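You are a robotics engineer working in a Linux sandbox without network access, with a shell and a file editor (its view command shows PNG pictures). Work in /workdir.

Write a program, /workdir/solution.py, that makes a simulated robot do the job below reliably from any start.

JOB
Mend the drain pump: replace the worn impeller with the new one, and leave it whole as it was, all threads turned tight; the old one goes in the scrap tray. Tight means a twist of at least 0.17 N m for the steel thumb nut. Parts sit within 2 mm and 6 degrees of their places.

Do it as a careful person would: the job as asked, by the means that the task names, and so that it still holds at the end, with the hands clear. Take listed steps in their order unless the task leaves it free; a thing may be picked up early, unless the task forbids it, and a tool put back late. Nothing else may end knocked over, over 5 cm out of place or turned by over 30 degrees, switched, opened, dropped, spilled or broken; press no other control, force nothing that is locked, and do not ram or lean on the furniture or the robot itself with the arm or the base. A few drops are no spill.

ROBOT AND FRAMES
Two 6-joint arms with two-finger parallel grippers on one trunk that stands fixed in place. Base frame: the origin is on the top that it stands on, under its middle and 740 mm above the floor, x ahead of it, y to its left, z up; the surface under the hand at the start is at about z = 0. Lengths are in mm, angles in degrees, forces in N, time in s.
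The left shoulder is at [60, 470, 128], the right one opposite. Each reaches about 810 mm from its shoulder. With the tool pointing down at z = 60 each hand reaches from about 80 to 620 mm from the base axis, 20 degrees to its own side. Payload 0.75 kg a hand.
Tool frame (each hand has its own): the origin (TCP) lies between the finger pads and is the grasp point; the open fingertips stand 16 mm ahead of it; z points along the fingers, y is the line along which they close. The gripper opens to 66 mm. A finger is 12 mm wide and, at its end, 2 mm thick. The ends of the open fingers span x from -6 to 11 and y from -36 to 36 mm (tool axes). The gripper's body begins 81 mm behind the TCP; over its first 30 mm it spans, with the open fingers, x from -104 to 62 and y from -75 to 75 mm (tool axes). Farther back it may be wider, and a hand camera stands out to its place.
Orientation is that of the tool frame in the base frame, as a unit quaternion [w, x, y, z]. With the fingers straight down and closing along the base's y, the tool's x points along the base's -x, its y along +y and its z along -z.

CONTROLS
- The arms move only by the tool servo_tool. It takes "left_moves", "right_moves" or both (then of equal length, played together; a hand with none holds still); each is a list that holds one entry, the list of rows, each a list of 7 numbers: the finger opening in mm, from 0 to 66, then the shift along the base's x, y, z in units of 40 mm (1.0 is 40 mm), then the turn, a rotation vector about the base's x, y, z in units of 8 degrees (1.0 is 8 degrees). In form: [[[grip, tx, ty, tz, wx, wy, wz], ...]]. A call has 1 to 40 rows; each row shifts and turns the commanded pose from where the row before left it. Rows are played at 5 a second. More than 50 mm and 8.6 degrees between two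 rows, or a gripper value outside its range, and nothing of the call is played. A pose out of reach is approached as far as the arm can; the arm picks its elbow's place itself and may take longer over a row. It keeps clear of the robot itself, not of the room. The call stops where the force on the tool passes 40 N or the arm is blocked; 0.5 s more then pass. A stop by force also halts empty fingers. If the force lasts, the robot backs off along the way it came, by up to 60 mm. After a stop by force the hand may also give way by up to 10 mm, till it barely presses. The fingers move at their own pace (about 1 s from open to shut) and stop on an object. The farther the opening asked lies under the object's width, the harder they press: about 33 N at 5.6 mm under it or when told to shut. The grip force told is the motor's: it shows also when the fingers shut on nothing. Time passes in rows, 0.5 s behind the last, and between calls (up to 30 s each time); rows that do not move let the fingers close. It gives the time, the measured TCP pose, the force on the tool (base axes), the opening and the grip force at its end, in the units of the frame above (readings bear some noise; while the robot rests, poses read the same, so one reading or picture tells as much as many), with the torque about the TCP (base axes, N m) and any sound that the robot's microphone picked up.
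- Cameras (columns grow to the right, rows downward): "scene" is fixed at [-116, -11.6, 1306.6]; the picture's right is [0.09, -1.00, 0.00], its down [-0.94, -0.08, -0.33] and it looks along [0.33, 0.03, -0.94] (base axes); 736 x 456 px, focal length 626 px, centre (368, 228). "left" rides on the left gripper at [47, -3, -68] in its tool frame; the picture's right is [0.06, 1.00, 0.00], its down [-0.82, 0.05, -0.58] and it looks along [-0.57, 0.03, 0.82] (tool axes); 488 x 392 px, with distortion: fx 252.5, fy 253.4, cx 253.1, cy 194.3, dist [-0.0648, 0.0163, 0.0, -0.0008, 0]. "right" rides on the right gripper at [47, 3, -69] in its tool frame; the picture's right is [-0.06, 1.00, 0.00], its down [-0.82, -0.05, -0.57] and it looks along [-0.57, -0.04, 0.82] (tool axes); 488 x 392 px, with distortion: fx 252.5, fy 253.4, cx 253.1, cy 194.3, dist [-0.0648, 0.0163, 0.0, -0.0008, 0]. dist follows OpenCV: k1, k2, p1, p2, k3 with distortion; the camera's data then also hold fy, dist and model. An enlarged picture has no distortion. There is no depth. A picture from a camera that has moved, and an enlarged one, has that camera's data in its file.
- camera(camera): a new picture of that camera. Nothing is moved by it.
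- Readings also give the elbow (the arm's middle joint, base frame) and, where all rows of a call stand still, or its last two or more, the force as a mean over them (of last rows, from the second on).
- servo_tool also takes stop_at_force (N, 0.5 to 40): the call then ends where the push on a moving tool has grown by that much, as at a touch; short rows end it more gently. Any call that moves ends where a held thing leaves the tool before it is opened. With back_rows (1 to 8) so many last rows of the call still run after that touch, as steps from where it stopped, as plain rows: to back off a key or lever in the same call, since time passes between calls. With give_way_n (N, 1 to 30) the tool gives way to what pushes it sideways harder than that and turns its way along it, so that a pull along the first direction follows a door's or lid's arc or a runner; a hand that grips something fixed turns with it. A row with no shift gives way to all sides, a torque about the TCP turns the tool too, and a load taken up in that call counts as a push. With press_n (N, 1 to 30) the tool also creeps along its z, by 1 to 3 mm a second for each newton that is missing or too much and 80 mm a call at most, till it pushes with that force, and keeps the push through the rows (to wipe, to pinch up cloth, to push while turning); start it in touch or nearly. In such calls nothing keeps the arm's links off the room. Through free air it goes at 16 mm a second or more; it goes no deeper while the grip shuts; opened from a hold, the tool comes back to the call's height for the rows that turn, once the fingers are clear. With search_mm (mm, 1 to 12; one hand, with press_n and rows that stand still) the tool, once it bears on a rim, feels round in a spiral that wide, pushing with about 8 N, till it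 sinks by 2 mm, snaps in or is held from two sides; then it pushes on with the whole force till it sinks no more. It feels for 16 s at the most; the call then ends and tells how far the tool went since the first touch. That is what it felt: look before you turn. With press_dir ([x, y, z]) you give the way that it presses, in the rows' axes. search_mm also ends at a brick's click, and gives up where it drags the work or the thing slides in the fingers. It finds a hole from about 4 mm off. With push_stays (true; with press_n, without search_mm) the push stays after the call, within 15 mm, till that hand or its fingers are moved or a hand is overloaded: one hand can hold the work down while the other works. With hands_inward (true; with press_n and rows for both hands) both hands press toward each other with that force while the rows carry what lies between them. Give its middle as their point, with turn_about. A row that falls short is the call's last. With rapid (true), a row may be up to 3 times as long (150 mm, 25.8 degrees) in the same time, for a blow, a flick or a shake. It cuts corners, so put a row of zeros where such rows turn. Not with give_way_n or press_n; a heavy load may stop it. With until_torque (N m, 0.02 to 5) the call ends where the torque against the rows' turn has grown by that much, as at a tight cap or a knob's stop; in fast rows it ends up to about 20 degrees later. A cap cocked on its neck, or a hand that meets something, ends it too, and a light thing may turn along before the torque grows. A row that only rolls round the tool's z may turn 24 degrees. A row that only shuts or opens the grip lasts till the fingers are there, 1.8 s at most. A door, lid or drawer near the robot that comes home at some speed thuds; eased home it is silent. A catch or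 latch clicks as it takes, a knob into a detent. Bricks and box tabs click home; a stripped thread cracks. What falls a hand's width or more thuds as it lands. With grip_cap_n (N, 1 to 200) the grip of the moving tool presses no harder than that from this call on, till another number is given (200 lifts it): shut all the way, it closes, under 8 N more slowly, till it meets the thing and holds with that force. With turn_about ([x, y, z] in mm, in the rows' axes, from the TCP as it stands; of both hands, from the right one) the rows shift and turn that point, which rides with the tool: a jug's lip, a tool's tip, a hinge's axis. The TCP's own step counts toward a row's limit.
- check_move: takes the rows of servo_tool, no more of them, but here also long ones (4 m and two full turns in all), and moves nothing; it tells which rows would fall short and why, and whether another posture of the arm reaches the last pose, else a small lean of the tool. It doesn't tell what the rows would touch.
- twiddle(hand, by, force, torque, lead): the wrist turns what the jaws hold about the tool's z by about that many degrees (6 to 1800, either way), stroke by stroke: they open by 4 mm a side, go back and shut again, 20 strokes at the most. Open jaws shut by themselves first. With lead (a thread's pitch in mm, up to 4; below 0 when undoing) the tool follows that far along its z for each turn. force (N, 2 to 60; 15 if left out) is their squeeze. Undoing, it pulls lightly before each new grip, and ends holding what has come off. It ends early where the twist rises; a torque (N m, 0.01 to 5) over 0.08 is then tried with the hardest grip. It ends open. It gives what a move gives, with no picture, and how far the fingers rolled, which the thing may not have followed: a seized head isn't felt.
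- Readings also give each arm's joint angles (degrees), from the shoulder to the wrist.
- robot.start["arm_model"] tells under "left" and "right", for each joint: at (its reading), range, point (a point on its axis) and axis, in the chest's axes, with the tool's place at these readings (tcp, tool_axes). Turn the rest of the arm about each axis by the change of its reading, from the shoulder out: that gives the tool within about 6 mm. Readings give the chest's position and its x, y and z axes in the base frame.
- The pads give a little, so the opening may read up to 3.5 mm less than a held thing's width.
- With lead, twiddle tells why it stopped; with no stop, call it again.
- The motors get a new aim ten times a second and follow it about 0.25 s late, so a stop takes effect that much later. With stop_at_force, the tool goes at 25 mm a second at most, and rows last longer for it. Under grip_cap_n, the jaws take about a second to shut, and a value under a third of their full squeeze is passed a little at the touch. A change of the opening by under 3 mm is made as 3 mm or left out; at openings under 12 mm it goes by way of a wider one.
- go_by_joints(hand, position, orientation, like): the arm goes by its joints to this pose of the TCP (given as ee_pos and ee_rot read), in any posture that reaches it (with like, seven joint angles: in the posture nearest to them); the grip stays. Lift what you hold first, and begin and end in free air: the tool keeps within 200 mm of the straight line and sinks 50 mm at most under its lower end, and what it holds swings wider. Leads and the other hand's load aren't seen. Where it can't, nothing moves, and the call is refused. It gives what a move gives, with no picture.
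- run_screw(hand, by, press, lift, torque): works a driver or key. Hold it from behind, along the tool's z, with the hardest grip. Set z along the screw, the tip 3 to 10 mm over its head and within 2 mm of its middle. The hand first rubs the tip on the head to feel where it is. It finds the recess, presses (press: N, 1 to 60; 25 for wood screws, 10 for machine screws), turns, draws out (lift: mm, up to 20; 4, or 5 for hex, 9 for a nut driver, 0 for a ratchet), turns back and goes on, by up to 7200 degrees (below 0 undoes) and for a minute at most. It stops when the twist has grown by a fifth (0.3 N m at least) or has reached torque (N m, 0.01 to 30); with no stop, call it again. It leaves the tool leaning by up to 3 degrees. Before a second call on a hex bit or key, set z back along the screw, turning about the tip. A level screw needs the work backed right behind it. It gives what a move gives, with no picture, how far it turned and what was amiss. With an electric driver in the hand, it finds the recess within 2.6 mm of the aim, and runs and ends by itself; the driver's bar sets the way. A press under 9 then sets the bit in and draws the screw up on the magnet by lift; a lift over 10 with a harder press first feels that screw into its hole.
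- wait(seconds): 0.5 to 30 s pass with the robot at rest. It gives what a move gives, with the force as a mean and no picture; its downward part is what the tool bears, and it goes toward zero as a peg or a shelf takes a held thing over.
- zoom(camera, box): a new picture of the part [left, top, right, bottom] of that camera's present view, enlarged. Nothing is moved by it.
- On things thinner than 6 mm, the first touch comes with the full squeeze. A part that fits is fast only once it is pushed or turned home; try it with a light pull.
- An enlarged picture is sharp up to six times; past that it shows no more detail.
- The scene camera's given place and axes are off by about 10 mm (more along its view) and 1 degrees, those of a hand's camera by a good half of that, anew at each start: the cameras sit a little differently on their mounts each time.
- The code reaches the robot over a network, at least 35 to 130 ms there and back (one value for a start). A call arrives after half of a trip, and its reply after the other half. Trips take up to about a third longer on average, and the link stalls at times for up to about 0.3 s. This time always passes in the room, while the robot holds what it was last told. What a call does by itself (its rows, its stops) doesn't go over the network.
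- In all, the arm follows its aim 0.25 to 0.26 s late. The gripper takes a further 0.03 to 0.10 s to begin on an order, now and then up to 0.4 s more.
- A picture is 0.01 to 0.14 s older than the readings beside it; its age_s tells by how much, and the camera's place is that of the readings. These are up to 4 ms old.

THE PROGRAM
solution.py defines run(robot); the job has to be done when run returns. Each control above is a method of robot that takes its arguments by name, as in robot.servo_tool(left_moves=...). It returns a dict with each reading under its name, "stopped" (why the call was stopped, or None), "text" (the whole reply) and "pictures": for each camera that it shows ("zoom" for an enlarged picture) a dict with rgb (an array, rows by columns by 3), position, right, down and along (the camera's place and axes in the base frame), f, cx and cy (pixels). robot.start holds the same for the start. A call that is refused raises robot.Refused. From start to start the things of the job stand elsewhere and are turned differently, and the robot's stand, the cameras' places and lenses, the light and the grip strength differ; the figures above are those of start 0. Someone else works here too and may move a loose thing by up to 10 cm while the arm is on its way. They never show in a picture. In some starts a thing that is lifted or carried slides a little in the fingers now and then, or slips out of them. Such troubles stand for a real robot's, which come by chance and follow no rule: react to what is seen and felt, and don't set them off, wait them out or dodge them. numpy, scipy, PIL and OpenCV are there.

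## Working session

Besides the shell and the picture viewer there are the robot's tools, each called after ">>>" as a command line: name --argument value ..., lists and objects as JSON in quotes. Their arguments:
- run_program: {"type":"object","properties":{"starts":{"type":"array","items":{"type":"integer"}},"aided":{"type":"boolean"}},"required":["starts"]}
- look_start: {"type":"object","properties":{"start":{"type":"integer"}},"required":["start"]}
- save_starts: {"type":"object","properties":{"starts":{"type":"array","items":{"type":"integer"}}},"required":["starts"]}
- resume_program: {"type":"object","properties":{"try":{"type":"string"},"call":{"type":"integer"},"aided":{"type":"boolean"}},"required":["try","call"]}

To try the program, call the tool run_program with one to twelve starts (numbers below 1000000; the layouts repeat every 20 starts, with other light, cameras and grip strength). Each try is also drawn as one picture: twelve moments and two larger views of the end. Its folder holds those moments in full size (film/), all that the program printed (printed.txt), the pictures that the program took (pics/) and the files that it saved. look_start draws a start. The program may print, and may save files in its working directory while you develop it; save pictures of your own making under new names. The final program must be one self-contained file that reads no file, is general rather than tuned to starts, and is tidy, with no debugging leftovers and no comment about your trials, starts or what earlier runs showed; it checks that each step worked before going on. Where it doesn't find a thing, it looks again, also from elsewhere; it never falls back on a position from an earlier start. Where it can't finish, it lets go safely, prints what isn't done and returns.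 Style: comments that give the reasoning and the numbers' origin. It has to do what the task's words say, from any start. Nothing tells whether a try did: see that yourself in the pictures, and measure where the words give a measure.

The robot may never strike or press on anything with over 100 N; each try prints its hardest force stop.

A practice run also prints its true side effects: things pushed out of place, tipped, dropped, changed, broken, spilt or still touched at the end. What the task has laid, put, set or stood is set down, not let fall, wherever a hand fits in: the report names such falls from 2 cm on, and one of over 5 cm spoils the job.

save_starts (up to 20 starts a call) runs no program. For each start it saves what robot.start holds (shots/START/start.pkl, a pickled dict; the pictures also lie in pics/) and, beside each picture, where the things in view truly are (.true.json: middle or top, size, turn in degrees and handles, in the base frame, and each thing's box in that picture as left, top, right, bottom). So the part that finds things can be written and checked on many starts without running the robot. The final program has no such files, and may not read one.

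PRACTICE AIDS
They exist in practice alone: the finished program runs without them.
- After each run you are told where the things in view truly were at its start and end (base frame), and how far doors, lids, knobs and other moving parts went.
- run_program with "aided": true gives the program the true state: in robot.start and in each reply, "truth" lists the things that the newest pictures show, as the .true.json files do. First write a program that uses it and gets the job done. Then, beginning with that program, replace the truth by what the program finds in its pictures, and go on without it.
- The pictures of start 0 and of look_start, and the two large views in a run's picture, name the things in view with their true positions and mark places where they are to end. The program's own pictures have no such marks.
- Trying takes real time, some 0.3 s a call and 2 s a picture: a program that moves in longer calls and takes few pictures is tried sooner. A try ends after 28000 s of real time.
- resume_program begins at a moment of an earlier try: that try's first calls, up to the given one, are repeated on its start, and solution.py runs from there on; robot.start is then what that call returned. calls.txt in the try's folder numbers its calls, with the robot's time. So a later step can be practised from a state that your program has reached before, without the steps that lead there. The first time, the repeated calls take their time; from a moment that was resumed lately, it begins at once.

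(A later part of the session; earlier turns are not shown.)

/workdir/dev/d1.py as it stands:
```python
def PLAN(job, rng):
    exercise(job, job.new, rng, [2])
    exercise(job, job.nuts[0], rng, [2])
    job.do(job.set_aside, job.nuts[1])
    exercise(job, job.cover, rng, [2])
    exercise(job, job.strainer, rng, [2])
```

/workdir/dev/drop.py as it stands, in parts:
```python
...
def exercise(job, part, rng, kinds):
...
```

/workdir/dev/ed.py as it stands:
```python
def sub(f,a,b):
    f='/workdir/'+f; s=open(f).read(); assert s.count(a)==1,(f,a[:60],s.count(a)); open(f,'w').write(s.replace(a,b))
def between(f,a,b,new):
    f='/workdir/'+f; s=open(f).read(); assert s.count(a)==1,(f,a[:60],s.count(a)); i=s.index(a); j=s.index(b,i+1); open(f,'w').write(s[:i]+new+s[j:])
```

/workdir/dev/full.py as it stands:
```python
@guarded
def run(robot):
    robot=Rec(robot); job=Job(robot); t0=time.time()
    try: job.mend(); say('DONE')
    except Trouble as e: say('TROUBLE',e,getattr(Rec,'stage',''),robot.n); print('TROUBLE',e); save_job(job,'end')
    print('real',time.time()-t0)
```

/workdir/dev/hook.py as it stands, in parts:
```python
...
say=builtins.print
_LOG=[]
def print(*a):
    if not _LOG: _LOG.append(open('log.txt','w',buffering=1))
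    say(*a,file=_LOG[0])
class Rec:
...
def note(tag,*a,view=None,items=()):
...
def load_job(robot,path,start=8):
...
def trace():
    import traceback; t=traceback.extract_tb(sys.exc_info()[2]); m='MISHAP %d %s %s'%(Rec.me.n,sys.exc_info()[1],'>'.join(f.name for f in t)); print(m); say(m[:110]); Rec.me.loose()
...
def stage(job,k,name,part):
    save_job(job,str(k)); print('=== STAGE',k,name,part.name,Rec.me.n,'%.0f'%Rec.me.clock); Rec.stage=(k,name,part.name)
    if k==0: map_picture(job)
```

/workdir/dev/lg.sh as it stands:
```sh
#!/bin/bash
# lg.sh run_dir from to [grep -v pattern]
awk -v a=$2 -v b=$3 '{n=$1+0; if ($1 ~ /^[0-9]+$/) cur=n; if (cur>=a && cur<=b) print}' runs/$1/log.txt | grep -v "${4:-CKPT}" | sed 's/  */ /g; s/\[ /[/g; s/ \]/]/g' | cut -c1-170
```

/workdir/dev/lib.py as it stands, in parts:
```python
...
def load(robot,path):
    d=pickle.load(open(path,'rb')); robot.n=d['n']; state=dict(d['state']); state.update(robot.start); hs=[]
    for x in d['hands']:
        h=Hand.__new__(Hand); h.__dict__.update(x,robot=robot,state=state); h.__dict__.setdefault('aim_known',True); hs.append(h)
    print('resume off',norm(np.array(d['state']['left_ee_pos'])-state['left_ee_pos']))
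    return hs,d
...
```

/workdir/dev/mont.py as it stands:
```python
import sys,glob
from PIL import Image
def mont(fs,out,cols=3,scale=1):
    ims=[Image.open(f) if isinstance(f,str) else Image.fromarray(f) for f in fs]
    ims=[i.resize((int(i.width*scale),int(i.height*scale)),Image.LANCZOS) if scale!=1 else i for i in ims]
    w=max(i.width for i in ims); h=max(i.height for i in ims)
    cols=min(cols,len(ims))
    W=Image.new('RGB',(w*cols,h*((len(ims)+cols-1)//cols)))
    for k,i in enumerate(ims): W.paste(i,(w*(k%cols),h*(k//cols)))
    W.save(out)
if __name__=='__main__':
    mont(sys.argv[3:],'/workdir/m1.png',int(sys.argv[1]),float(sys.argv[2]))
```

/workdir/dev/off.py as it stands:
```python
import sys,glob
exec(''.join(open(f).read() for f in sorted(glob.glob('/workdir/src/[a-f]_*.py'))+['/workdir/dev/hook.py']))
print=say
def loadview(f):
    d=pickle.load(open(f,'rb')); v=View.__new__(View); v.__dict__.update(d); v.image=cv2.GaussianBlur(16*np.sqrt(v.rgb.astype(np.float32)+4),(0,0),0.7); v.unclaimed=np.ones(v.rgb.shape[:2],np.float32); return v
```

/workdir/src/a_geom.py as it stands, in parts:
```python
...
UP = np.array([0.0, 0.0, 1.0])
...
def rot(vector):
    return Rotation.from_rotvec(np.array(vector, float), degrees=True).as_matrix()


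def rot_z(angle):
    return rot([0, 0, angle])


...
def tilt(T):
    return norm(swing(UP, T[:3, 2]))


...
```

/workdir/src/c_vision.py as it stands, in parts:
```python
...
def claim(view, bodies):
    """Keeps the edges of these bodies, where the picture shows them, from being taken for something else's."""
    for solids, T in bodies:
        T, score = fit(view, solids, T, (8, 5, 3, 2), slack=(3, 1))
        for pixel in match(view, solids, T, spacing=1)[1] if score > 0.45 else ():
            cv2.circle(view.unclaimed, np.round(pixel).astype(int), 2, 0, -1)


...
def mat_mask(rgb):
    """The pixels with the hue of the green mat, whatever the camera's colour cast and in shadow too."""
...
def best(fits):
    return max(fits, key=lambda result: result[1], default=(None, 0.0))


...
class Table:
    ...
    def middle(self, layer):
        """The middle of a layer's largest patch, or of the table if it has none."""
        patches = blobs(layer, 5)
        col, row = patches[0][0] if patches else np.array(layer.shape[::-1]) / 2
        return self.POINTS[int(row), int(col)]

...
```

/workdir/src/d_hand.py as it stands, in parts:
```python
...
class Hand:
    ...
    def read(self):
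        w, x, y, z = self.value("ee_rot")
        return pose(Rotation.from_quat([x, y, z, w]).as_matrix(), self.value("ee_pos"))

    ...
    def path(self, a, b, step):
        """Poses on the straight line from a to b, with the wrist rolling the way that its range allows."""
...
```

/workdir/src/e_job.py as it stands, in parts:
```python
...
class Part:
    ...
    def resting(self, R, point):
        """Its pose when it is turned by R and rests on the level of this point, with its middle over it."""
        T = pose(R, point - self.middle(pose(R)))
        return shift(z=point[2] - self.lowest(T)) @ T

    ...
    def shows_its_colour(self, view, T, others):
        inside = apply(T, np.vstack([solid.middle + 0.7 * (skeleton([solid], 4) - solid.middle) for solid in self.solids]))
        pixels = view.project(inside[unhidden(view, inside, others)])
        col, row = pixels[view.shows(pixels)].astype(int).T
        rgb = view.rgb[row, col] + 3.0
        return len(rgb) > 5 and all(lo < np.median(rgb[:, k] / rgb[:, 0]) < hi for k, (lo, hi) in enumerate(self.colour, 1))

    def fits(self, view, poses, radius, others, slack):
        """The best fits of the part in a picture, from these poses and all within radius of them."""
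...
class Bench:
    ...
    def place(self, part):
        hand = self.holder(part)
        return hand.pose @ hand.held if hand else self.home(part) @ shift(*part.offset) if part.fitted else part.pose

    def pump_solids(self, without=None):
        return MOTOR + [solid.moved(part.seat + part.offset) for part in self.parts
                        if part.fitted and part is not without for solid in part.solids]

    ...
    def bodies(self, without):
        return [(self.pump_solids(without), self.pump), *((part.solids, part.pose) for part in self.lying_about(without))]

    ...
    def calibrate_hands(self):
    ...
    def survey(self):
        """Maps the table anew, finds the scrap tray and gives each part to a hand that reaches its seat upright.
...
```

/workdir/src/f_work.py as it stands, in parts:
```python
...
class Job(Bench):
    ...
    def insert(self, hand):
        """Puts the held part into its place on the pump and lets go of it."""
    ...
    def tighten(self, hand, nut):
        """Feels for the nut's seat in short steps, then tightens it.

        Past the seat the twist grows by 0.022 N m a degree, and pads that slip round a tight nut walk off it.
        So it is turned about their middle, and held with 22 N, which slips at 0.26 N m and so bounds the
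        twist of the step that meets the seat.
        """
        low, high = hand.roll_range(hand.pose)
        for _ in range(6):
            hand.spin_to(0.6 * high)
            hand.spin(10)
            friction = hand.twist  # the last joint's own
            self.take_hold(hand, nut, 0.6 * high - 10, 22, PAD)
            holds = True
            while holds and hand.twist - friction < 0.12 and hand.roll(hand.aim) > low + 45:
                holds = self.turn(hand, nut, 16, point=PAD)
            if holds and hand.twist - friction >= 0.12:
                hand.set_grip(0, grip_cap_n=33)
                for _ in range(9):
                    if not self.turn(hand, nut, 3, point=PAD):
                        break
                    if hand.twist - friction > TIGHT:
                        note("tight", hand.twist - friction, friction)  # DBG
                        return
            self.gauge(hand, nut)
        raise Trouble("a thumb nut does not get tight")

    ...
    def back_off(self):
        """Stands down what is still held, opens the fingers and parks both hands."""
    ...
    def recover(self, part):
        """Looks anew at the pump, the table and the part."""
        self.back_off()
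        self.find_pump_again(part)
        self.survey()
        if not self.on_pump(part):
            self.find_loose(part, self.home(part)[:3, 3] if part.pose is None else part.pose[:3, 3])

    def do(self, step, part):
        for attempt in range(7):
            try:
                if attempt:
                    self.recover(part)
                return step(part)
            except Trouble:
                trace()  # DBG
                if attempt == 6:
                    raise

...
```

```bash
cd /workdir; python3 - <<'E'
import sys; sys.path.insert(0,'dev')
from ed import *
s=open('src/f_work.py').read()
i=s.index('    def do(self, step, part):')
s=s[:i]+'''    def do(self, step, part, attempts=7):
        """Carries out a step; after a mishap it takes stock and goes on from what it then finds."""
        for attempt in range(1, attempts + 1):
            try:
                if attempt > 1:
                    self.recover(part)
                return step(part)
            except Trouble as trouble:
                trace()  # DBG
                if attempt == attempts:
                    raise
                print(f"Looking again, as {trouble}.")

    def stand_down(self):
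        """Leaves both hands empty and clear of the table's things."""
        for _ in range(3):
            try:
                return self.back_off()
            except Trouble as trouble:
                print(f"While standing down, {trouble}.")

    def steps(self):
        """The job in the order of the pump's leaflet, each step with its words."""
        return [("find the {}", self.find_spare, self.new),
                *(("take off the {}", self.set_aside, part) for part in (*self.nuts, self.cover, self.strainer)),
                ("put the {} in the scrap tray", self.scrap, self.worn),
                *(("fit the {}", self.put_on, part) for part in (self.new, self.strainer, self.cover)),
                *(("screw the {} tight", self.screw_on, nut) for nut in self.nuts),
                ("see that the {} is still in the scrap tray", self.scrap, self.worn)]


def run(robot):
    job = Job(robot)
    to_do = job.steps()
    try:
        job.calibrate_hands()
        job.survey()
        while to_do:
            _, step, part = to_do[0]
            stage(job, 12 - len(to_do), step.__name__, part)  # DBG
            job.do(step, part)
            del to_do[0]
        print("The pump is mended.")
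    except Trouble as trouble:
        print(f"Giving up, as {trouble}.")
        print("Not done:", "; ".join(words.format(part.name) for words, _, part in to_do) + ".")
    finally:
        job.stand_down()
'''
open('src/f_work.py','w').write(s)
sub('src/f_work.py','''                        note("tight", hand.twist - friction, friction)  # DBG
                        return
''','''                        print(f"A thumb nut is tightened to {hand.twist - friction:.2f} N m.")
                        return
''')
open('dev/full.py','w').write('''_run=run
@guarded
def run(robot):
    robot=Rec(robot); t0=time.time()
    _run(robot); say('END',getattr(Rec,'stage',''),robot.n)
    print('real',time.time()-t0)
''')
open('dev/d2.py','w').write('''def PLAN(job, rng):
    exercise(job, job.nuts[0], rng, [1])
    job.do(job.set_aside, job.nuts[1])
    exercise(job, job.cover, rng, [1])
    exercise(job, job.strainer, rng, [1])
    exercise(job, job.worn, rng, [1])
''')
E
cat dev/log.py; sed -i "s/^def print(\*a):/def print(*a):\n    if isinstance(a[0],str) and a[0].startswith(('Giving','Not done','The pump is m','While st')): say(*a)/" dev/hook.py; ./b.sh "dev/drop.py dev/d2.py"; cat dev/sh.sh
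```

```text
def rel(job,h,tag):
    T=inv(job.home(h.part))@h.pose@h.held
    print('  ',h.robot.n,tag,T[:3,3],'tilt',swing(UP,T[:3,2])[:2],'yaw %.1f'%bearing(T[:3,0]),'F',h.value('ft_force'),'t',h.state['clock']); return T[2,3]
#!/bin/bash
# sh.sh run from to name : short log with truth of one part only
dev/lg.sh $1 $2 $3 'CKPT\|trim\|cal \|turn\|fingers \|pump \|fitted\| tray \| plan \|found\|stops so far: [0-9]*, the hardest at [0-9.]* N$' >/dev/null
awk -v a=$2 -v b=$3 '{n=$1+0; if ($1 ~ /^[0-9]+$/) cur=n; if (cur>=a && cur<=b) print}' runs/$1/log.txt | grep -v "CKPT\| trim \| cal \| turn \| fingers 0\| pump 0\| fitted \| tray \| plan \| found \| lift \|hardest at [0-9.]* N$\|${5:-NOTHING}" | python3 -c "
import sys,re
last=None
for l in sys.stdin:
    l=re.sub(r'\s+',' ',l.strip()).replace('[ ','[').replace(' ]',']').replace('thumb ','').replace(' impeller','')
    l=re.sub(r'np.float64.([0-9.-]*).',r'\1',l)
    l=re.sub(r'(\d\d)\.\d+',r'\1',l)
    if ' TRUE ' in l:
        t=' | '.join(p for p in l.split(' TRUE ')[1].split(' | ') if p.startswith('$4'))
        if t==last: continue
        last=t; l='   T '+t
    elif ' seek ' in l:
        if l==globals().get('ls'): continue
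        ls=l
    print(l[:175])
"
```

>>> run_program --starts '[2,6,9,12,16,19]' --aided true

```text
start 2: the program ran to its end; ended at 1024 s after 658 calls; force stops 0; side effects: none; picture: runs/039_start2/film.png
truly, at the start (base frame, mm): pump motor middle [370.0, 9.0, 56.0], turned -125.0 degrees; new impeller middle [357.0, 299.0, 18.0], turned -83.0 degrees; lint strainer middle [367.0, 11.0, 95.0], turned -125.0 degrees; pump cover middle [367.0, 11.0, 113.0], turned -125.0 degrees; steel thumb nut middle [402.0, 60.0, 103.0], turned -125.0 degrees; steel thumb nut middle [333.0, -38.0, 103.0], turned -125.0 degrees; scrap tray top [418.0, -198.0, 4.0], turned -92.0 degrees; scrap tray middle [418.0, -198.0, 18.0], turned -92.0 degrees; pump leaflet middle [605.0, 37.0, 133.0], turned -91.0 degrees; pump parts tray middle [339.0, 358.0, 8.0], turned -83.0 degrees
truly, at the end (base frame, mm): pump motor middle [369.0, 10.0, 56.0], turned -124.0 degrees; new impeller middle [357.0, 299.0, 18.0], turned -83.0 degrees; lint strainer middle [195.0, 62.0, 13.0], turned 84.0 degrees; pump cover middle [402.0, 170.0, 24.0], turned -177.0 degrees; steel thumb nut middle [244.0, 142.0, 9.0], turned 20.0 degrees; steel thumb nut middle [254.0, -135.0, 9.0], turned 0.0 degrees; worn impeller middle [300.0, -214.0, 14.0], turned 112.0 degrees; scrap tray top [418.0, -198.0, 4.0], turned -92.0 degrees; scrap tray middle [418.0, -198.0, 18.0], turned -92.0 degrees; pump parts tray middle [339.0, 358.0, 8.0], turned -83.0 degrees; pump leaflet middle [605.0, 37.0, 133.0], turned -91.0 degrees
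MISHAP 124 tossed do>step
MISHAP 196 the thumb nut is not where it was do>step>fetch>take>reach_for>see
MISHAP 327 tossed do>step
MISHAP 383 tossed do>step
MISHAP 476 the strainer is not to be found do>recover>find_loose
MISHAP 585 tossed do>step
DONE

start 6: the program ran to its end; ended at 1849 s after 1153 calls; force stops 0; side effects: none; picture: runs/039_start6/film.png
truly, at the start (base frame, mm): pump motor middle [322.0, 83.0, 56.0], turned -99.0 degrees; new impeller middle [366.0, 278.0, 18.0], turned -88.0 degrees; lint strainer middle [319.0, 84.0, 95.0], turned -99.0 degrees; pump cover middle [319.0, 84.0, 113.0], turned -99.0 degrees; steel thumb nut middle [328.0, 143.0, 103.0], turned -99.0 degrees; steel thumb nut middle [309.0, 25.0, 103.0], turned -99.0 degrees; scrap tray top [321.0, -227.0, 4.0], turned -63.0 degrees; scrap tray middle [321.0, -227.0, 18.0], turned -63.0 degrees; pump leaflet middle [595.0, -46.0, 133.0], turned -96.0 degrees; pump parts tray middle [354.0, 338.0, 8.0], turned -88.0 degrees
truly, at the end (base frame, mm): pump motor middle [313.0, 83.0, 56.0], turned -103.0 degrees; new impeller middle [366.0, 278.0, 18.0], turned -88.0 degrees; lint strainer middle [311.0, 88.0, 97.0], turned -87.0 degrees; pump cover middle [370.0, 392.0, 28.0], turned 163.0 degrees; steel thumb nut middle [165.0, 149.0, 9.0], turned -89.0 degrees; steel thumb nut middle [433.0, 152.0, 9.0], turned -153.0 degrees; worn impeller middle [309.0, 84.0, 82.0], turned -103.0 degrees; scrap tray top [321.0, -227.0, 4.0], turned -63.0 degrees; pump parts tray middle [354.0, 338.0, 8.0], turned -88.0 degrees; scrap tray middle [321.0, -227.0, 18.0], turned -63.0 degrees
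MISHAP 121 tossed do>step
MISHAP 299 the thumb nut is not where it was do>step>fetch>take>reach_for>see
MISHAP 472 tossed do>step
MISHAP 572 tossed do>step
MISHAP 666 the strainer is not to be found do>recover>find_loose
MISHAP 761 the strainer is not to be found do>recover>find_loose
MISHAP 861 the strainer is not to be found do>recover>find_loose
MISHAP 955 the strainer is not to be found do>recover>find_loose
MISHAP 1049 the strainer is not to be found do>recover>find_loose
MISHAP 1153 the strainer is not to be found do>recover>find_loose
TROUBLE the strainer is not to be found 1153

start 9: the program ran to its end; ended at 821 s after 489 calls; force stops 0; side effects: none; picture: runs/039_start9/film.png
truly, at the start (base frame, mm): pump motor middle [312.0, 50.0, 56.0], turned -109.0 degrees; new impeller middle [307.0, 282.0, 18.0], turned -90.0 degrees; lint strainer middle [308.0, 51.0, 95.0], turned -109.0 degrees; pump cover middle [308.0, 51.0, 113.0], turned -109.0 degrees; steel thumb nut middle [328.0, 108.0, 103.0], turned -109.0 degrees; steel thumb nut middle [289.0, -6.0, 103.0], turned -109.0 degrees; scrap tray top [262.0, -210.0, 4.0], turned -99.0 degrees; scrap tray middle [262.0, -210.0, 18.0], turned -99.0 degrees; pump leaflet middle [558.0, -10.0, 133.0], turned -86.0 degrees; pump parts tray middle [297.0, 342.0, 8.0], turned -90.0 degrees
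truly, at the end (base frame, mm): pump motor middle [306.0, 54.0, 56.0], turned -109.0 degrees; new impeller middle [307.0, 282.0, 18.0], turned -90.0 degrees; lint strainer middle [356.0, 398.0, 17.0], turned -89.0 degrees; pump cover middle [182.0, -81.0, 24.0], turned -171.0 degrees; steel thumb nut middle [165.0, 144.0, 9.0], turned 78.0 degrees; steel thumb nut middle [484.0, 302.0, 9.0], turned 81.0 degrees; worn impeller middle [373.0, -114.0, 14.0], turned 18.0 degrees; scrap tray top [262.0, -210.0, 4.0], turned -99.0 degrees; scrap tray middle [262.0, -210.0, 18.0], turned -99.0 degrees; pump leaflet middle [558.0, -10.0, 133.0], turned -86.0 degrees; pump parts tray middle [297.0, 342.0, 8.0], turned -90.0 degrees
MISHAP 115 tossed do>step
MISHAP 255 tossed do>step
MISHAP 316 tossed do>step
MISHAP 351 the left hand is stopped: stopped in row 10 (left hand): the held thing left the tool; the commande
MISHAP 431 tossed do>step
DONE

start 12: the program ran to its end; ended at 790 s after 514 calls; force stops 0; side effects: none; picture: runs/039_start12/film.png
truly, at the start (base frame, mm): pump motor middle [244.0, 44.0, 56.0], turned -156.0 degrees; new impeller middle [347.0, 300.0, 18.0], turned -89.0 degrees; lint strainer middle [243.0, 47.0, 95.0], turned -156.0 degrees; pump cover middle [243.0, 47.0, 113.0], turned -156.0 degrees; steel thumb nut middle [298.0, 72.0, 103.0], turned -156.0 degrees; steel thumb nut middle [188.0, 23.0, 103.0], turned -156.0 degrees; scrap tray top [330.0, -272.0, 4.0], turned -89.0 degrees; scrap tray middle [330.0, -272.0, 18.0], turned -89.0 degrees; pump leaflet middle [562.0, -23.0, 133.0], turned -104.0 degrees; pump parts tray middle [336.0, 360.0, 8.0], turned -89.0 degrees
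truly, at the end (base frame, mm): pump motor middle [244.0, 45.0, 56.0], turned -156.0 degrees; new impeller middle [347.0, 300.0, 18.0], turned -89.0 degrees; lint strainer middle [312.0, 397.0, 17.0], turned -105.0 degrees; pump cover middle [170.0, 140.0, 24.0], turned -160.0 degrees; steel thumb nut middle [395.0, 142.0, 9.0], turned 50.0 degrees; steel thumb nut middle [394.0, 60.0, 9.0], turned 77.0 degrees; worn impeller middle [380.0, -66.0, 14.0], turned 176.0 degrees; scrap tray top [330.0, -272.0, 4.0], turned -89.0 degrees; pump leaflet middle [562.0, -23.0, 133.0], turned -104.0 degrees; scrap tray middle [330.0, -272.0, 18.0], turned -89.0 degrees; pump parts tray middle [336.0, 360.0, 8.0], turned -89.0 degrees
MISHAP 118 tossed do>step
MISHAP 287 tossed do>step
MISHAP 361 tossed do>step
MISHAP 437 tossed do>step
DONE

start 16: the program ran to its end; ended at 1284 s after 738 calls; force stops 4, the hardest at 47 N; side effects: none; picture: runs/039_start16/film.png
truly, at the start (base frame, mm): pump motor middle [338.0, 15.0, 56.0], turned -45.0 degrees; new impeller middle [353.0, 335.0, 18.0], turned -86.0 degrees; lint strainer middle [335.0, 12.0, 95.0], turned -45.0 degrees; pump cover middle [335.0, 12.0, 113.0], turned -45.0 degrees; steel thumb nut middle [293.0, 54.0, 103.0], turned -45.0 degrees; steel thumb nut middle [377.0, -30.0, 103.0], turned -45.0 degrees; scrap tray top [364.0, -203.0, 4.0], turned -81.0 degrees; scrap tray middle [364.0, -203.0, 18.0], turned -81.0 degrees; pump leaflet middle [587.0, 14.0, 133.0], turned -91.0 degrees; pump parts tray middle [339.0, 394.0, 8.0], turned -86.0 degrees
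truly, at the end (base frame, mm): pump motor middle [338.0, 14.0, 56.0], turned -45.0 degrees; new impeller middle [355.0, 312.0, 18.0], turned -81.0 degrees; lint strainer middle [534.0, 331.0, 13.0], turned 44.0 degrees; pump cover middle [207.0, 143.0, 24.0], turned 167.0 degrees; steel thumb nut middle [415.0, 171.0, 9.0], turned -40.0 degrees; steel thumb nut middle [240.0, -147.0, 9.0], turned 88.0 degrees; worn impeller middle [254.0, -241.0, 14.0], turned -145.0 degrees; scrap tray middle [364.0, -203.0, 18.0], turned -81.0 degrees; pump parts tray middle [336.0, 371.0, 8.0], turned -81.0 degrees; pump leaflet middle [587.0, 14.0, 133.0], turned -91.0 degrees
MISHAP 119 tossed do>step
MISHAP 180 the left hand is stopped: stopped in row 1 (left hand): the force on the tool passed its limit at 4
MISHAP 210 the left hand is stopped: stopped in row 1 (left hand): the force on the tool passed its limit at 4
MISHAP 240 the left hand is stopped: stopped in row 1 (left hand): the force on the tool passed its limit at 4
MISHAP 276 the left hand is stopped: stopped in row 1 (left hand): the force on the tool passed its limit at 4
MISHAP 437 tossed do>step
MISHAP 520 tossed do>step
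MISHAP 631 tossed do>step
MISHAP 655 the fingers miss the worn impeller do>step>fetch>take
MISHAP 679 the fingers miss the worn impeller do>step>fetch>take
DONE

start 19: the program ran to its end; ended at 705 s after 416 calls; force stops 0; side effects: none; picture: runs/039_start19/film.png
truly, at the start (base frame, mm): pump motor middle [280.0, 58.0, 56.0], turned -164.0 degrees; new impeller middle [320.0, 310.0, 18.0], turned -90.0 degrees; lint strainer middle [279.0, 61.0, 95.0], turned -164.0 degrees; pump cover middle [279.0, 61.0, 113.0], turned -164.0 degrees; steel thumb nut middle [337.0, 77.0, 103.0], turned -164.0 degrees; steel thumb nut middle [221.0, 45.0, 103.0], turned -164.0 degrees; scrap tray top [306.0, -288.0, 4.0], turned -107.0 degrees; scrap tray middle [306.0, -288.0, 18.0], turned -107.0 degrees; pump leaflet middle [609.0, -47.0, 133.0], turned -88.0 degrees; pump parts tray middle [310.0, 370.0, 8.0], turned -90.0 degrees
truly, at the end (base frame, mm): pump motor middle [279.0, 58.0, 56.0], turned -164.0 degrees; new impeller middle [320.0, 310.0, 18.0], turned -90.0 degrees; lint strainer middle [278.0, 62.0, 95.0], turned -164.0 degrees; pump cover middle [123.0, -125.0, 22.0], turned 84.0 degrees; steel thumb nut middle [429.0, 154.0, 9.0], turned -107.0 degrees; steel thumb nut middle [426.0, 43.0, 9.0], turned -76.0 degrees; worn impeller middle [278.0, 61.0, 82.0], turned -164.0 degrees; scrap tray top [306.0, -288.0, 4.0], turned -107.0 degrees; scrap tray middle [306.0, -288.0, 18.0], turned -107.0 degrees; pump parts tray middle [310.0, 370.0, 8.0], turned -90.0 degrees
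MISHAP 114 tossed do>step
MISHAP 283 tossed do>step
MISHAP 325 the right hand is stopped: stopped in row 10 (right hand): the held thing left the tool; the comman
MISHAP 366 the right hand is stopped: stopped in row 8 (right hand): the held thing left the tool; the command
MISHAP 413 the cover is not where it was left do>step>fetch>put_down
MISHAP 413 the right arm can't move so: 66.1 is not a number from 0 to 66 do>recover>back_off>set_grip>play>ca
MISHAP 413 the right arm can't move so: 66.1 is not a number from 0 to 66 do>recover>back_off>set_grip>play>ca
MISHAP 413 the right arm can't move so: 66.1 is not a number from 0 to 66 do>recover>back_off>set_grip>play>ca
TROUBLE the right arm can't move so: 66.1 is not a number from 0 to 66 413
```

```bash
cd /workdir; dev/sh.sh 039_start6 565 680 strainer; echo ------; dev/sh.sh 039_start16 115 330 nut
```

```text
566 1004 gripped 0.1
569 1007 held 0.91 [0.19 0.04 10] [0.08 -1.06 0.]
TOSSED strainer 1 5.838953551163693 [320 85 132] 572
MISHAP 572 tossed do>step
   T strainer 311 88 97 -87 11
Looking again, as tossed.
590 1035 seek strainer [368 71 0.]
591 1035 seek strainer [371. -195 4.]
592 1035 seek strainer [398 -322 0.]
593 1035 seek strainer [379 -332 0.]
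594 1035 seek strainer [362 -340 0.]
595 1035 seek strainer [320 85 0.]
598 1044 seek strainer [369 73 0.]
599 1044 seek strainer [306 -141 0.]
600 1044 seek strainer [50 11 0.]
601 1044 seek strainer [369 -192 4.]
602 1044 seek strainer [396 -320 0.]
603 1044 seek strainer [376 -330 0.]
604 1044 seek strainer [305 82 88.]
605 1044 seek strainer [305 82 112.]
606 1044 seek strainer [305 82 0.]
607 1044 seek strainer [305 82 48.]
608 1044 seek strainer [305 82 132.]
611 1062 seek strainer [385 58 0.]
612 1062 seek strainer [385 3.27 0.]
613 1062 seek strainer [295 -144 0.]
614 1062 seek strainer [350 -152 0.]
615 1062 seek strainer [396 -240 4.]
616 1062 seek strainer [262 -271 0.]
619 1072 seek strainer [355 -27 0.]
624 1078 seek strainer [374 64 0.]
625 1078 seek strainer [373 8.34 0.]
626 1078 seek strainer [295 -145 0.]
627 1078 seek strainer [273 -156 0.]
628 1078 seek strainer [248 -169 0.]
629 1078 seek strainer [373 -193 4.]
633 1090 seek strainer [384 214 4.]
634 1090 seek strainer [292 -150 4.]
635 1090 seek strainer [252 -172 0.]
636 1090 seek strainer [264 -257 4.]
637 1090 seek strainer [-12 -48 0.]
638 1090 seek strainer [409 -274 0.]
641 1100 seek strainer [292 -144 0.]
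642 1100 seek strainer [365 -163 0.]
643 1100 seek strainer [390 -213 0.]
644 1100 seek strainer [403 -238 0.]
645 1100 seek strainer [336 -306 4.]
648 1108 seek strainer [360 -160 0.]
649 1108 seek strainer [264 -208 4.]
650 1108 seek strainer [384 -207 0.]
651 1108 seek strainer [331 -309 4.]
654 1114 seek strainer [372 200 4.] [348 179 16] 0.65 7.46 22 [(5, 20)]
659 1125 seek strainer [348 179 0.65]
662 1134 seek strainer [347 -131 0.]
663 1134 seek strainer [319 -137 0.]
664 1134 seek strainer [261 -167 0.]
665 1134 seek strainer [6.18 -43 0.]
666 1134 seek strainer [261 -255 0.]
Looking again, as the strainer is not to be found.
------
116 198 held 0.81 [-0.15 0.13 10] [0.09 -0.09 0.]
[118 servo_tool] heard: thud
TOSSED nut 1 9.06722984345217 [311 45 159] 119
MISHAP 119 tossed do>step
   T nut 264 242 12 -32 90 | nut 377 -30 103 -45 0
Looking again, as tossed.
137 229 seek nut [282 -15 0.]
138 229 seek nut [306 -41 0.]
139 229 seek nut [420 -126 4.]
140 229 seek nut [307 -217 0.]
141 229 seek nut [311 45 0.]
144 239 seek nut [419 -129 4.]
145 239 seek nut [302 -203 0.]
146 239 seek nut [315 -279 0.]
147 239 seek nut [334 16 88.] [366 57 98] 88 22 34 [(25, 30), (20, 20)]
151 254 seek nut [366 57 88]
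153 259 seek nut [334 16 112.]
154 259 seek nut [334 16 0.]
155 259 seek nut [334 16 48.] [385 -36 55] 47 179 14 [(180, 10)]
160 278 seek nut [385 -36 47] [399 -42 58] 48 27 -83 [(30, -80)]
163 287 seek nut [334 16 132.]
166 291 seek nut [289 -23 0.]
167 291 seek nut [263 246 0.] [254 249 9.93] -1.79 88 64 [(90, 60), (30, 30), (45, 30), (30, 20)]
171 303 seek nut [254 249 0.] [261 244 11] -0.4 89 206 [(90, 210), (90, 200), (90, 140), (25, 70), (25, 50)]
171 303 grasp left 0.0 63 23 62 26
173 313 loose nut 0.84 [257 237 8.46] [0.43 -0.4 -2.78] 89
178 317 loose nut 0.75 [257 238 10] [0.01 1.08 1.77] 90
[180 servo_tool] stopped in row 1 (left hand): the force on the tool passed its limit at 46 N (the readings are from after the stop); the commanded pose is now the measured on
MISHAP 180 the left hand is stopped: stopped in row 1 (left hand): the force on the tool passed its limit at 46 N (the readings are from after the stop); the commanded pose is
   T nut 264 238 12 -23 90 | nut 377 -30 103 -45 0
Looking again, as the left hand is stopped: stopped in row 1 (left hand): the force on the tool passed its limit at 46 N (the readings are from after the stop); the commanded 
199 349 seek nut [264 241 0.] [265 240 11] -0.55 89 61 [(90, 60), (165, 50), (30, 50), (90, 40), (0, 20)]
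203 359 seek nut [265 240 0.] [262 241 11] -0.63 89 225 [(90, 230), (90, 210), (90, 140), (85, 80), (95, 70)]
203 359 grasp left 0.0 63 23 69 26
205 370 loose nut 0.83 [259 233 9.31] [0.68 0.3 -1.71] 90
208 372 loose nut 0.77 [259 234 10] [-0.47 0.91 1.12] 91
[210 servo_tool] stopped in row 1 (left hand): the force on the tool passed its limit at 43 N (the readings are from after the stop); the commanded pose is now the measured on
MISHAP 210 the left hand is stopped: stopped in row 1 (left hand): the force on the tool passed its limit at 43 N (the readings are from after the stop); the commanded pose is
   T nut 266 233 12 -3 90 | nut 377 -30 103 -45 0
Looking again, as the left hand is stopped: stopped in row 1 (left hand): the force on the tool passed its limit at 43 N (the readings are from after the stop); the commanded 
   T nut 266 233 12 -2 90 | nut 377 -30 103 -45 0
229 404 seek nut [266 236 0.] [267 236 10] -1.33 89 61 [(90, 60), (180, 50), (5, 40), (20, 30), (60, 30)]
233 414 seek nut [267 236 0.] [263 235 8.67] -3.03 90 204 [(90, 200), (90, 110), (5, 30), (45, 30), (85, 20)]
233 414 grasp left 0.0 56 23 65 34
235 426 loose nut 0.82 [264 227 9.03] [1.11 1.16 0.34] 90
238 428 loose nut 0.81 [264 229 9.63] [-0.19 1.19 0.6] 89
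[240 servo_tool] stopped in row 1 (left hand): the force on the tool passed its limit at 41 N (the readings are from after the stop); the commanded pose is now the measured on
MISHAP 240 the left hand is stopped: stopped in row 1 (left hand): the force on the tool passed its limit at 41 N (the readings are from after the stop); the commanded pose is
   T nut 268 222 12 9 90 | nut 377 -30 103 -45 0
Looking again, as the left hand is stopped: stopped in row 1 (left hand): the force on the tool passed its limit at 41 N (the readings are from after the stop); the commanded 
259 461 seek nut [268 224 0.] [265 230 9.95] -1.83 85 67 [(85, 70), (90, 60), (95, 60), (170, 50), (35, 50)]
263 471 seek nut [265 230 0.] [266 225 11] -0.36 89 174 [(90, 170), (50, 50), (10, 30), (90, 20), (25, 0)]
263 471 grasp left 0.0 63 23 102 26
265 481 loose nut 0.89 [267 217 10] [0.15 0.65 -0.26] 89
268 483 loose nut 0.59 [264 218 13] [-2.86 0.19 2.36] 91
[276 servo_tool] stopped in row 1 (left hand): the force on the tool passed its limit at 47 N (the readings are from after the stop); the commanded pose is now the measured on
MISHAP 276 the left hand is stopped: stopped in row 1 (left hand): the force on the tool passed its limit at 47 N (the readings are from after the stop); the commanded pose is
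   T nut 262 209 12 9 90 | nut 377 -30 103 -45 0
Looking again, as the left hand is stopped: stopped in row 1 (left hand): the force on the tool passed its limit at 47 N (the readings are from after the stop); the commanded 
295 521 seek nut [263 211 0.] [259 217 11] -0.66 90 74 [(90, 70), (85, 40), (25, 30), (45, 20), (5, 20)]
299 531 seek nut [259 217 0.] [260 212 8.77] -3.27 91 204 [(90, 200), (90, 160), (90, 50), (90, 40), (10, 30)]
299 531 grasp left 0.0 63 23 94 28
301 542 loose nut 0.85 [261 203 8.32] [-0.15 -0.6 -0.73] 91
308 547 loose nut 0.73 [261 204 11] [-0.39 0.98 3.04] 92
310 550 gripped -0.7
312 551 held 0.83 [-0.9 -1.72 11] [-0.26 62 0.]
   T nut 262 211 31 9 89 | nut 377 -30 103 -45 0
312 551 spot [210 145 2.26] 20 50 62 -135 left True
315 562 held 0.8 [0.25 -0.68 10] [0.01 62 -0.]
316 563 down 11 [1.5 -0.4 1.6]
317 564 down 0.31 [2.3 1.5 5.6]
   T nut 213 146 9 159 0 | nut 377 -30 103 -45 0
323 580 seek nut [206 148 0.] [211 150 8.28] -0.33 0.5 206 [(0, 210), (0, 200), (5, 170), (10, 130), (10, 120)]
323 580 grasp left 0.0 0 23 -0.0 0.0
325 588 loose nut 0.91 [211 150 0.13] [0.27 -0. 0.41] 0.1
330 591 loose nut 0.84 [211 150 0.55] [0.02 0.5 0.42] 0.7
```

```bash
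cd /workdir; grep -n "fitted strainer" runs/039_start6/log.txt | tail -7; ls runs/039_start6/v | grep jpg | awk -F_ '$1>570 && $1<680' | tr '\n' ' '; echo; ls runs/039_start16/v | grep jpg | awk -F_ '$1>115 && $1<215' | tr '\n' ' '
```

```text
407:587 1033 fitted strainer 0.41 [-0.75  0.04  1.46] 0.53
525:681 1162 fitted strainer 0.43 [-0.74  0.42  1.1 ] 0.25
645:776 1296 fitted strainer 0.44 [-0.79  0.32  1.43] 0.28
765:876 1445 fitted strainer 0.44 [-0.74  0.55  1.11] 0.27
883:970 1574 fitted strainer 0.4 [-0.84 -0.03  1.58] 0.61
1001:1064 1706 fitted strainer 0.41 [-0.91  0.3   1.56] 0.36
0577_found.jpg 0585_tray.jpg 0585_trayx.jpg 0585_trayxx.jpg 0585_trayxxx.jpg 0587_fitted.jpg 0587_pump.jpg 0590_seek.jpg 0591_seek.jpg 0592_seek.jpg 0593_seek.jpg 0594_seek.jpg 0595_seek.jpg 0598_seek.jpg 0599_seek.jpg 0600_seek.jpg 0601_seek.jpg 0602_seek.jpg 0603_seek.jpg 0604_seek.jpg 0605_seek.jpg 0606_seek.jpg 0607_seek.jpg 0608_seek.jpg 0611_seek.jpg 0612_seek.jpg 0613_seek.jpg 0614_seek.jpg 0615_seek.jpg 0616_seek.jpg 0619_seek.jpg 0624_seek.jpg 0625_seek.jpg 0626_seek.jpg 0627_seek.jpg 0628_seek.jpg 0629_seek.jpg 0633_seek.jpg 0634_seek.jpg 0635_seek.jpg 0636_seek.jpg 0637_seek.jpg 0638_seek.jpg 0641_seek.jpg 0642_seek.jpg 0643_seek.jpg 0644_seek.jpg 0645_seek.jpg 0648_seek.jpg 0649_seek.jpg 0650_seek.jpg 0651_seek.jpg 0654_seek.jpg 0659_seek.jpg 0659_seekx.jpg 0662_seek.jpg 0663_seek.jpg 0664_seek.jpg 0665_seek.jpg 0666_seek.jpg 0671_found.jpg 0679_tray.jpg 0679_trayx.jpg 0679_trayxx.jpg 0679_trayxxx.jpg 
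0116_held.jpg 0124_found.jpg 0132_tray.jpg 0132_trayx.jpg 0132_trayxx.jpg 0132_trayxxx.jpg 0134_fitted.jpg 0134_pump.jpg 0137_seek.jpg 0138_seek.jpg 0139_seek.jpg 0140_seek.jpg 0141_seek.jpg 0144_seek.jpg 0145_seek.jpg 0146_seek.jpg 0147_seek.jpg 0151_seek.jpg 0151_seekx.jpg 0153_seek.jpg 0154_seek.jpg 0155_seek.jpg 0160_seek.jpg 0160_seekx.jpg 0163_seek.jpg 0166_seek.jpg 0167_seek.jpg 0171_seek.jpg 0171_seekx.jpg 0173_loose.jpg 0178_loose.jpg 0186_found.jpg 0194_tray.jpg 0194_trayx.jpg 0194_trayxx.jpg 0194_trayxxx.jpg 0196_fitted.jpg 0196_pump.jpg 0199_seek.jpg 0203_seek.jpg 0203_seekx.jpg 0205_loose.jpg 0208_loose.jpg 
```

```bash
cd /workdir; R=runs/039_start6/v; S=runs/039_start16/v; python3 dev/mont.py 3 1 $R/0587_fitted.jpg $R/0604_seek.jpg $R/0605_seek.jpg $S/0171_seek.jpg $S/0173_loose.jpg $S/0178_loose.jpg; sed -n '176,183p' runs/039_start16/calls.txt | cut -c1-250; grep -n "^17[3-9] \|^180 " runs/039_start16/log.txt | cut -c1-250
```

```text
176 316.3 s servo_tool
177 317.2 s servo_tool
178 317.3 s zoom
179 318.7 s servo_tool
180 319.8 s servo_tool
181 321.1 s servo_tool
182 322.3 s servo_tool
183 327.0 s servo_tool
125:173 313 loose thumb nut 0.84 [257.83 237.28   8.46] [ 0.43 -0.4  -2.78] 89.93
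126:177 317 trim 3 [ 0.61 -0.36 -1.04] [-0.5  -0.94 -0.  ]
127:178 317 loose thumb nut 0.75 [257.85 238.36  10.24] [0.01 1.08 1.77] 90.35
130:180 TRUE new 353 332 18 -85 0 | cover 335 12 113 -45 0 | nut 264 238 12 -23 90 | nut 377 -30 103 -45 0
```

View /workdir/m1.png

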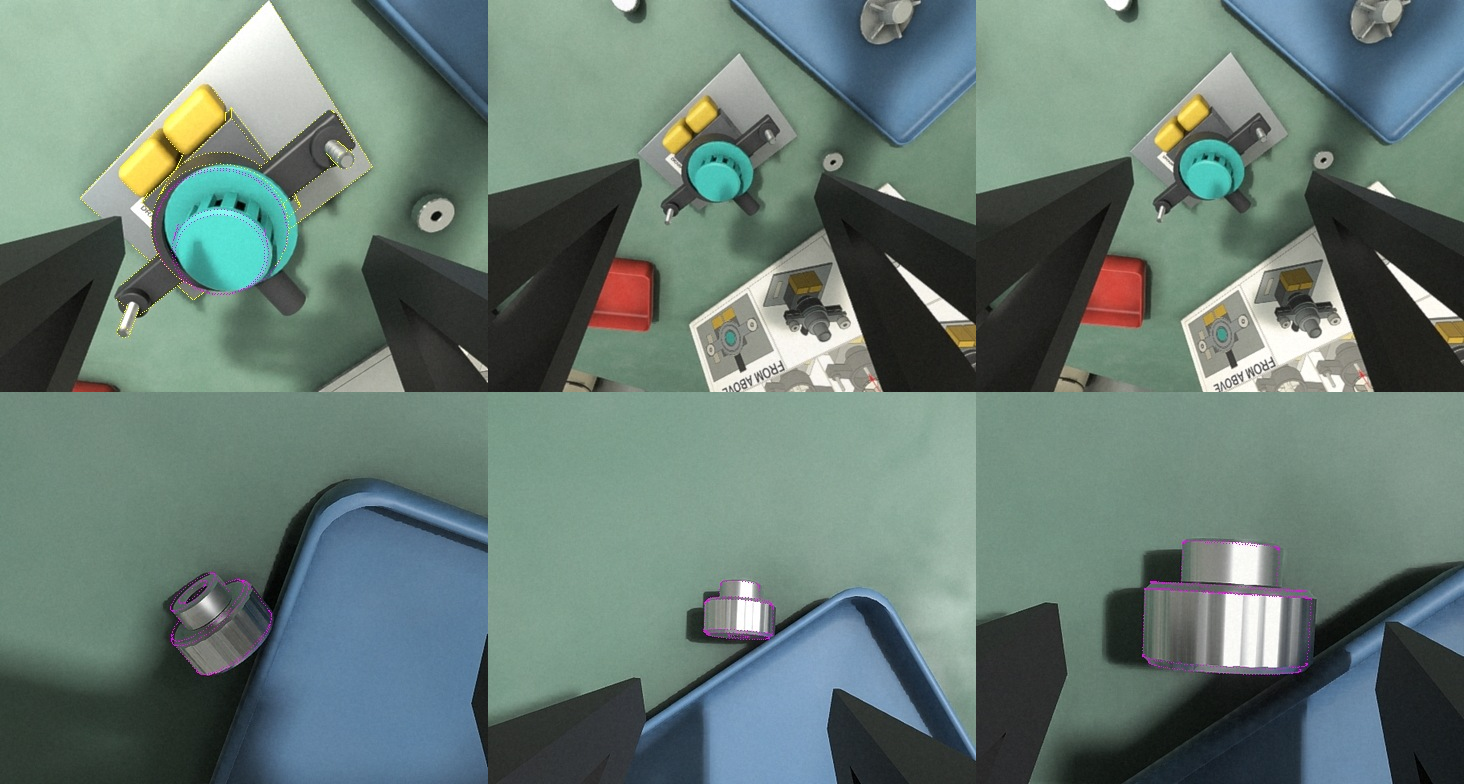

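```bash
cd /workdir/dev; cat > t12.py <<'E'
exec(open('/workdir/dev/off.py').read())
def note(*a,**k): pass
class R: pass
r=R(); r.start=pickle.load(open('/workdir/shots/6/start.pkl','rb'))
job,d=load_job(r,'/workdir/runs/039_start6/ck_end.pkl',6)
v=loadview('/workdir/runs/039_start6/v/0604_seek.pkl'); pv=pickle.load(open('/workdir/runs/039_start6/v/0587_pump.pkl','rb')); job.pump=pv['poses'][0]
part=job.strainer; part.fitted=False; others=job.bodies(part); print([ (p.name,p.fitted) for p in job.parts])
claim(v,others); point=job.pump[:3,3]*[1,1,0]+88*UP
for tip in (0,25,*part.lying):
    poses=[part.resting(rot_z(yaw)@rot([tip,0,0]),point) for yaw in range(0,360,20 if tip%180 else 360)]
    for T,s in part.fits(v,poses,85,others,(8,8,12,8,8,10)):
        print(tip,'%.2f'%s,part.middle(T),'%.0f'%tilt(T),part.shows_its_colour(v,T,others),[int(norm(part.middle(T)-o.middle(job.place(o)))) for o in job.parts if o is not part and job.place(o) is not None])
E
python3 t12.py
```

```text
resume off 262.4658834972652
[('thumb nut', False), ('thumb nut', False), ('cover', False), ('strainer', False), ('worn impeller', True), ('new impeller', False)]
0 0.39 [306.1   86.66 106.1 ] 5 True [184, 169, 319, 24, 216]
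0 0.30 [316.84  70.78 102.93] 3 True [197, 166, 331, 26, 227]
0 0.30 [319.42 166.64 111.56] 6 False [188, 152, 243, 90, 150]
25 0.33 [304.76  96.51 114.32] 21 True [185, 172, 312, 35, 212]
25 0.41 [308.01  94.35 113.27] 25 True [187, 169, 313, 33, 212]
25 0.34 [304.65  87.8  111.7 ] 14 True [186, 173, 319, 30, 218]
120 0.43 [392.27  79.16 117.9 ] 119 False [264, 134, 323, 93, 222]
120 0.44 [385.53  98.15 120.21] 114 False [255, 130, 305, 89, 206]
120 0.36 [356.44 113.73 111.29] 123 False [222, 131, 288, 66, 187]
180 0.38 [374.77  58.41 103.2 ] 172 False [250, 141, 339, 75, 234]
180 0.29 [303.13  88.99 102.85] 178 True [180, 169, 316, 21, 214]
180 0.38 [365.01  98.89  91.89] 179 False [225, 116, 297, 62, 192]
```

```bash
cd /workdir; dev/sh.sh 039_start2 378 520 strainer | grep -v "seek strainer \[[^]]*\]$"; echo -----;  dev/sh.sh 039_start16 630 738 worn | grep -v "seek worn \[[^]]*\]$"
```

```text
380 604 held 0.87 [-0.71 0.5 11] [-0. -0.4 0.]
TOSSED strainer 1 2.8219849873203384 [367 26 119] 383
MISHAP 383 tossed do>step
   T strainer 368 26 101 -123 11
Looking again, as tossed.
401 633 seek strainer [435 -4.22 0.] [410 -7.56 12] -1.5 3.26 19 [(5, 20), (5, 10)]
410 655 seek strainer [367 26 0.] [402 10 23] 0.43 125 23 [(5, 20), (125, 20)]
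   T strainer 369 33 101 -127 18
   T strainer 367 34 101 -127 20
441 700 seek strainer [454 -27 0.] [429 -27 13] -3.95 10 21 [(10, 20), (5, 10)]
Looking again, as the strainer is not to be found.
494 778 seek strainer [436 -1.02 0.] [409 7.93 22] 2.14 19 21 [(5, 20), (20, 20)]
   T strainer 294 138 13 123 180
504 798 seek strainer [310 117 0.] [301. 134 11] -3.51 5.49 86 [(5, 90), (5, 80), (20, 70), (20, 60), (20, 40)]
508 807 seek strainer [301. 134 0.] [291 139 11] -1.69 178 502 [(180, 500), (180, 490), (0, 70), (5, 30)]
508 807 grasp left 0.0 -133 59 130 47
510 816 loose strainer 0.92 [292 138 25] [0.64 -0.77 1.27] 179
514 819 loose strainer 0.87 [292 138 25] [-0.02 -0. -0.] 179
516 822 gripped -0.6
518 823 held 0.86 [-0.21 0.07 11] [-0.93 -131 0.]
   T strainer 292 143 26 123 178
518 823 spot [198 -4.89 30] 90 50 131 79 left True
520 828 held 0.89 [0.03 -0.07 10] [-0.95 -131 0.]
-----
   T worn 348 5 100 -92 9
Looking again, as tossed.
646 1160 grasp left 0 0 15 0.0 0.0
654 1167 missed 10
MISHAP 655 the fingers miss the worn do>step>fetch>take
   T worn 346 4 100 -92 10
Looking again, as the fingers miss the worn.
670 1192 grasp left 0 0 15 0.0 0.0
678 1200 missed 10
MISHAP 679 the fingers miss the worn do>step>fetch>take
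   T worn 341 2 99 -95 9
Looking again, as the fingers miss the worn.
694 1226 grasp left 0 0 15 0.0 0.0
703 1234 gripped -2.8
704 1237 pull 13 [-0.1 -0.2 -0.1]
705 1240 pull 18 [1.2 -1.6 -1.1]
709 1244 held 0.65 [-5.68 0.35 9.4] [1.63 -27 0.]
   T worn 340 3 130 -94 9
709 1244 spot [160. -0. 0.] 0 25 27 0.51 right True
711 1248 held 0.92 [-4.29 -0.56 4.61] [-0.23 -8.63 0.]
713 1251 down 7.36 [0.6 -5.7 -0.3]
714 1252 down 3.93 [0.5 -4. -1.4]
715 1253 down 1.85 [0.2 -2.3 -0.3]
719 1256 loose worn 0.94 [159 0.22 -0.01] [0.41 0.41 -0.01] 0.22
719 1256 grasp right 0.0 0 15 0.0 0.0
722 1266 loose worn 0.97 [159 -3.3 0.88] [-0.18 -3.52 0.89] 0.24
724 1267 loose worn 0.91 [158 -3.31 0.62] [-0.07 -0.01 -0.26] 0.33
729 1273 gripped 0.0
731 1274 held 0.92 [0.56 0.83 11] [-0.63 -0.28 0.]
   T worn 159 -6 26 -117 2
GOT worn 731
731 1274 spot [256. -240. 0.] 0 25 0.69 -0.85 right True
733 1278 held 0.85 [-0.07 0.03 11] [-0.52 -0.05 0.]
734 1279 down 17 [-0.4 0.9 0.9]
735 1280 down -0.11 [-0.8 0.7 5.8]
738 1284 loose worn 0.84 [254 -240 0.55] [0.58 0.14 0.55] 0.37
real 1536
```

```bash
cd /workdir/dev; cat > t12.py <<'E'
exec(open('/workdir/dev/off.py').read())
def note(*a,**k): pass
class R: pass
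def trial(run,st,name,files,pumpfile,lvl):
    r=R(); r.start=pickle.load(open('/workdir/shots/%d/start.pkl'%st,'rb'))
    job,d=load_job(r,'/workdir/runs/%s/ck_end.pkl'%'039_start6',st)
    job.pump=pickle.load(open('/workdir/runs/%s/v/%s.pkl'%(run,pumpfile),'rb'))['poses'][0]
    part=getattr(job,name); part.fitted=False; others=[(job.pump_solids(part),job.pump)]
    for f,rad in files:
      for cl in (1,0):
        v=loadview('/workdir/runs/%s/v/%s.pkl'%(run,f))
        if cl: claim(v,others)
        point=job.pump[:3,3]*[1,1,0]+lvl*UP; out=[]
        for tip in (0,12,25):
            poses=[part.resting(rot_z(yaw)@rot([tip,0,0]),point) for yaw in range(0,360,20 if tip%180 else 360)]
            T,s=best(part.fits(v,poses,rad,others,(8,8,12,8,8,10)))
            out.append('%d: %.2f %s %.0f %s'%(tip,s,np.round(part.middle(T)),tilt(T),part.shows_its_colour(v,T,others)))
        print(run,f,'claim',cl,' | '.join(out))
trial('039_start6',6,'strainer',[('0587_fitted',30),('0604_seek',85)],'0587_pump',88)
import os
fs=sorted(os.path.basename(f)[:-4] for f in glob.glob('/workdir/runs/039_start2/v/0[34][019]*.pkl')); print(fs)
trial('039_start2',2,'strainer',[([f for f in fs if 'fitted' in f and int(f[:4])>385][0],30)],[f for f in fs if 'pump' in f and int(f[:4])>385][0],88)
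# colours of the mat
out=[]
for d in sorted(glob.glob('/workdir/runs/03[789]_start*')):
    for f in sorted(glob.glob(d+'/v/*_loose.pkl'))[:6:2]:
        v=loadview(f); m=mat_mask(v.rgb); c=v.rgb[m]+3.0
        if m.mean()<0.3: continue
        dark=c[:,1]<np.percentile(c[:,1],8)
        out.append([np.median(c[:,1]/c[:,0]),np.median(c[:,2]/c[:,0]),np.median(c[dark,1]/c[dark,0]),np.median(c[dark,2]/c[dark,0])])
print(np.percentile(out,[0,10,50,90,100],axis=0))
E
python3 t12.py
```

```text
resume off 262.4658834972652
039_start6 0587_fitted claim 1 0: 0.53 [307.  87.  99.] 4 True | 12: 0.53 [307.  87.  98.] 6 True | 25: 0.39 [306.  89. 104.] 16 True
039_start6 0587_fitted claim 0 0: 0.84 [307.  87.  97.] 7 True | 12: 0.87 [308.  86.  97.] 10 True | 25: 0.63 [307.  88. 100.] 12 True
039_start6 0604_seek claim 1 0: 0.39 [306.  87. 106.] 5 True | 12: 0.39 [306.  87. 107.] 6 True | 25: 0.41 [308.  94. 113.] 25 True
039_start6 0604_seek claim 0 0: 0.88 [307.  87.  98.] 5 True | 12: 0.91 [307.  87.  98.] 10 True | 25: 0.84 [306.  89. 104.] 16 True
['0303_held', '0305_held', '0310_loose', '0313_pump', '0319_pump', '0396_tray', '0396_trayx', '0396_trayxx', '0396_trayxxx', '0398_fitted', '0398_pump', '0401_seek', '0406_seek', '0406_seekx', '0409_seek', '0410_seek', '0414_seek', '0414_seekx', '0418_seek', '0419_seek', '0491_fitted', '0491_pump', '0494_seek', '0498_seek', '0498_seekx']
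resume off 299.4042751865778
039_start2 0398_fitted claim 1 0: 0.64 [366.  29. 101.] 12 True | 12: 0.64 [366.  29. 101.] 12 True | 25: 0.62 [366.  29. 102.] 12 True
039_start2 0398_fitted claim 0 0: 0.88 [366.  29. 101.] 12 True | 12: 0.89 [366.  29. 101.] 12 True | 25: 0.88 [366.  29. 102.] 12 True
[[1.17 0.98 1.11 0.93]
 [1.19 1.03 1.13 1.  ]
 [1.23 1.08 1.17 1.05]
 [1.29 1.18 1.25 1.12]
 [1.41 1.35 1.42 1.4 ]]
```

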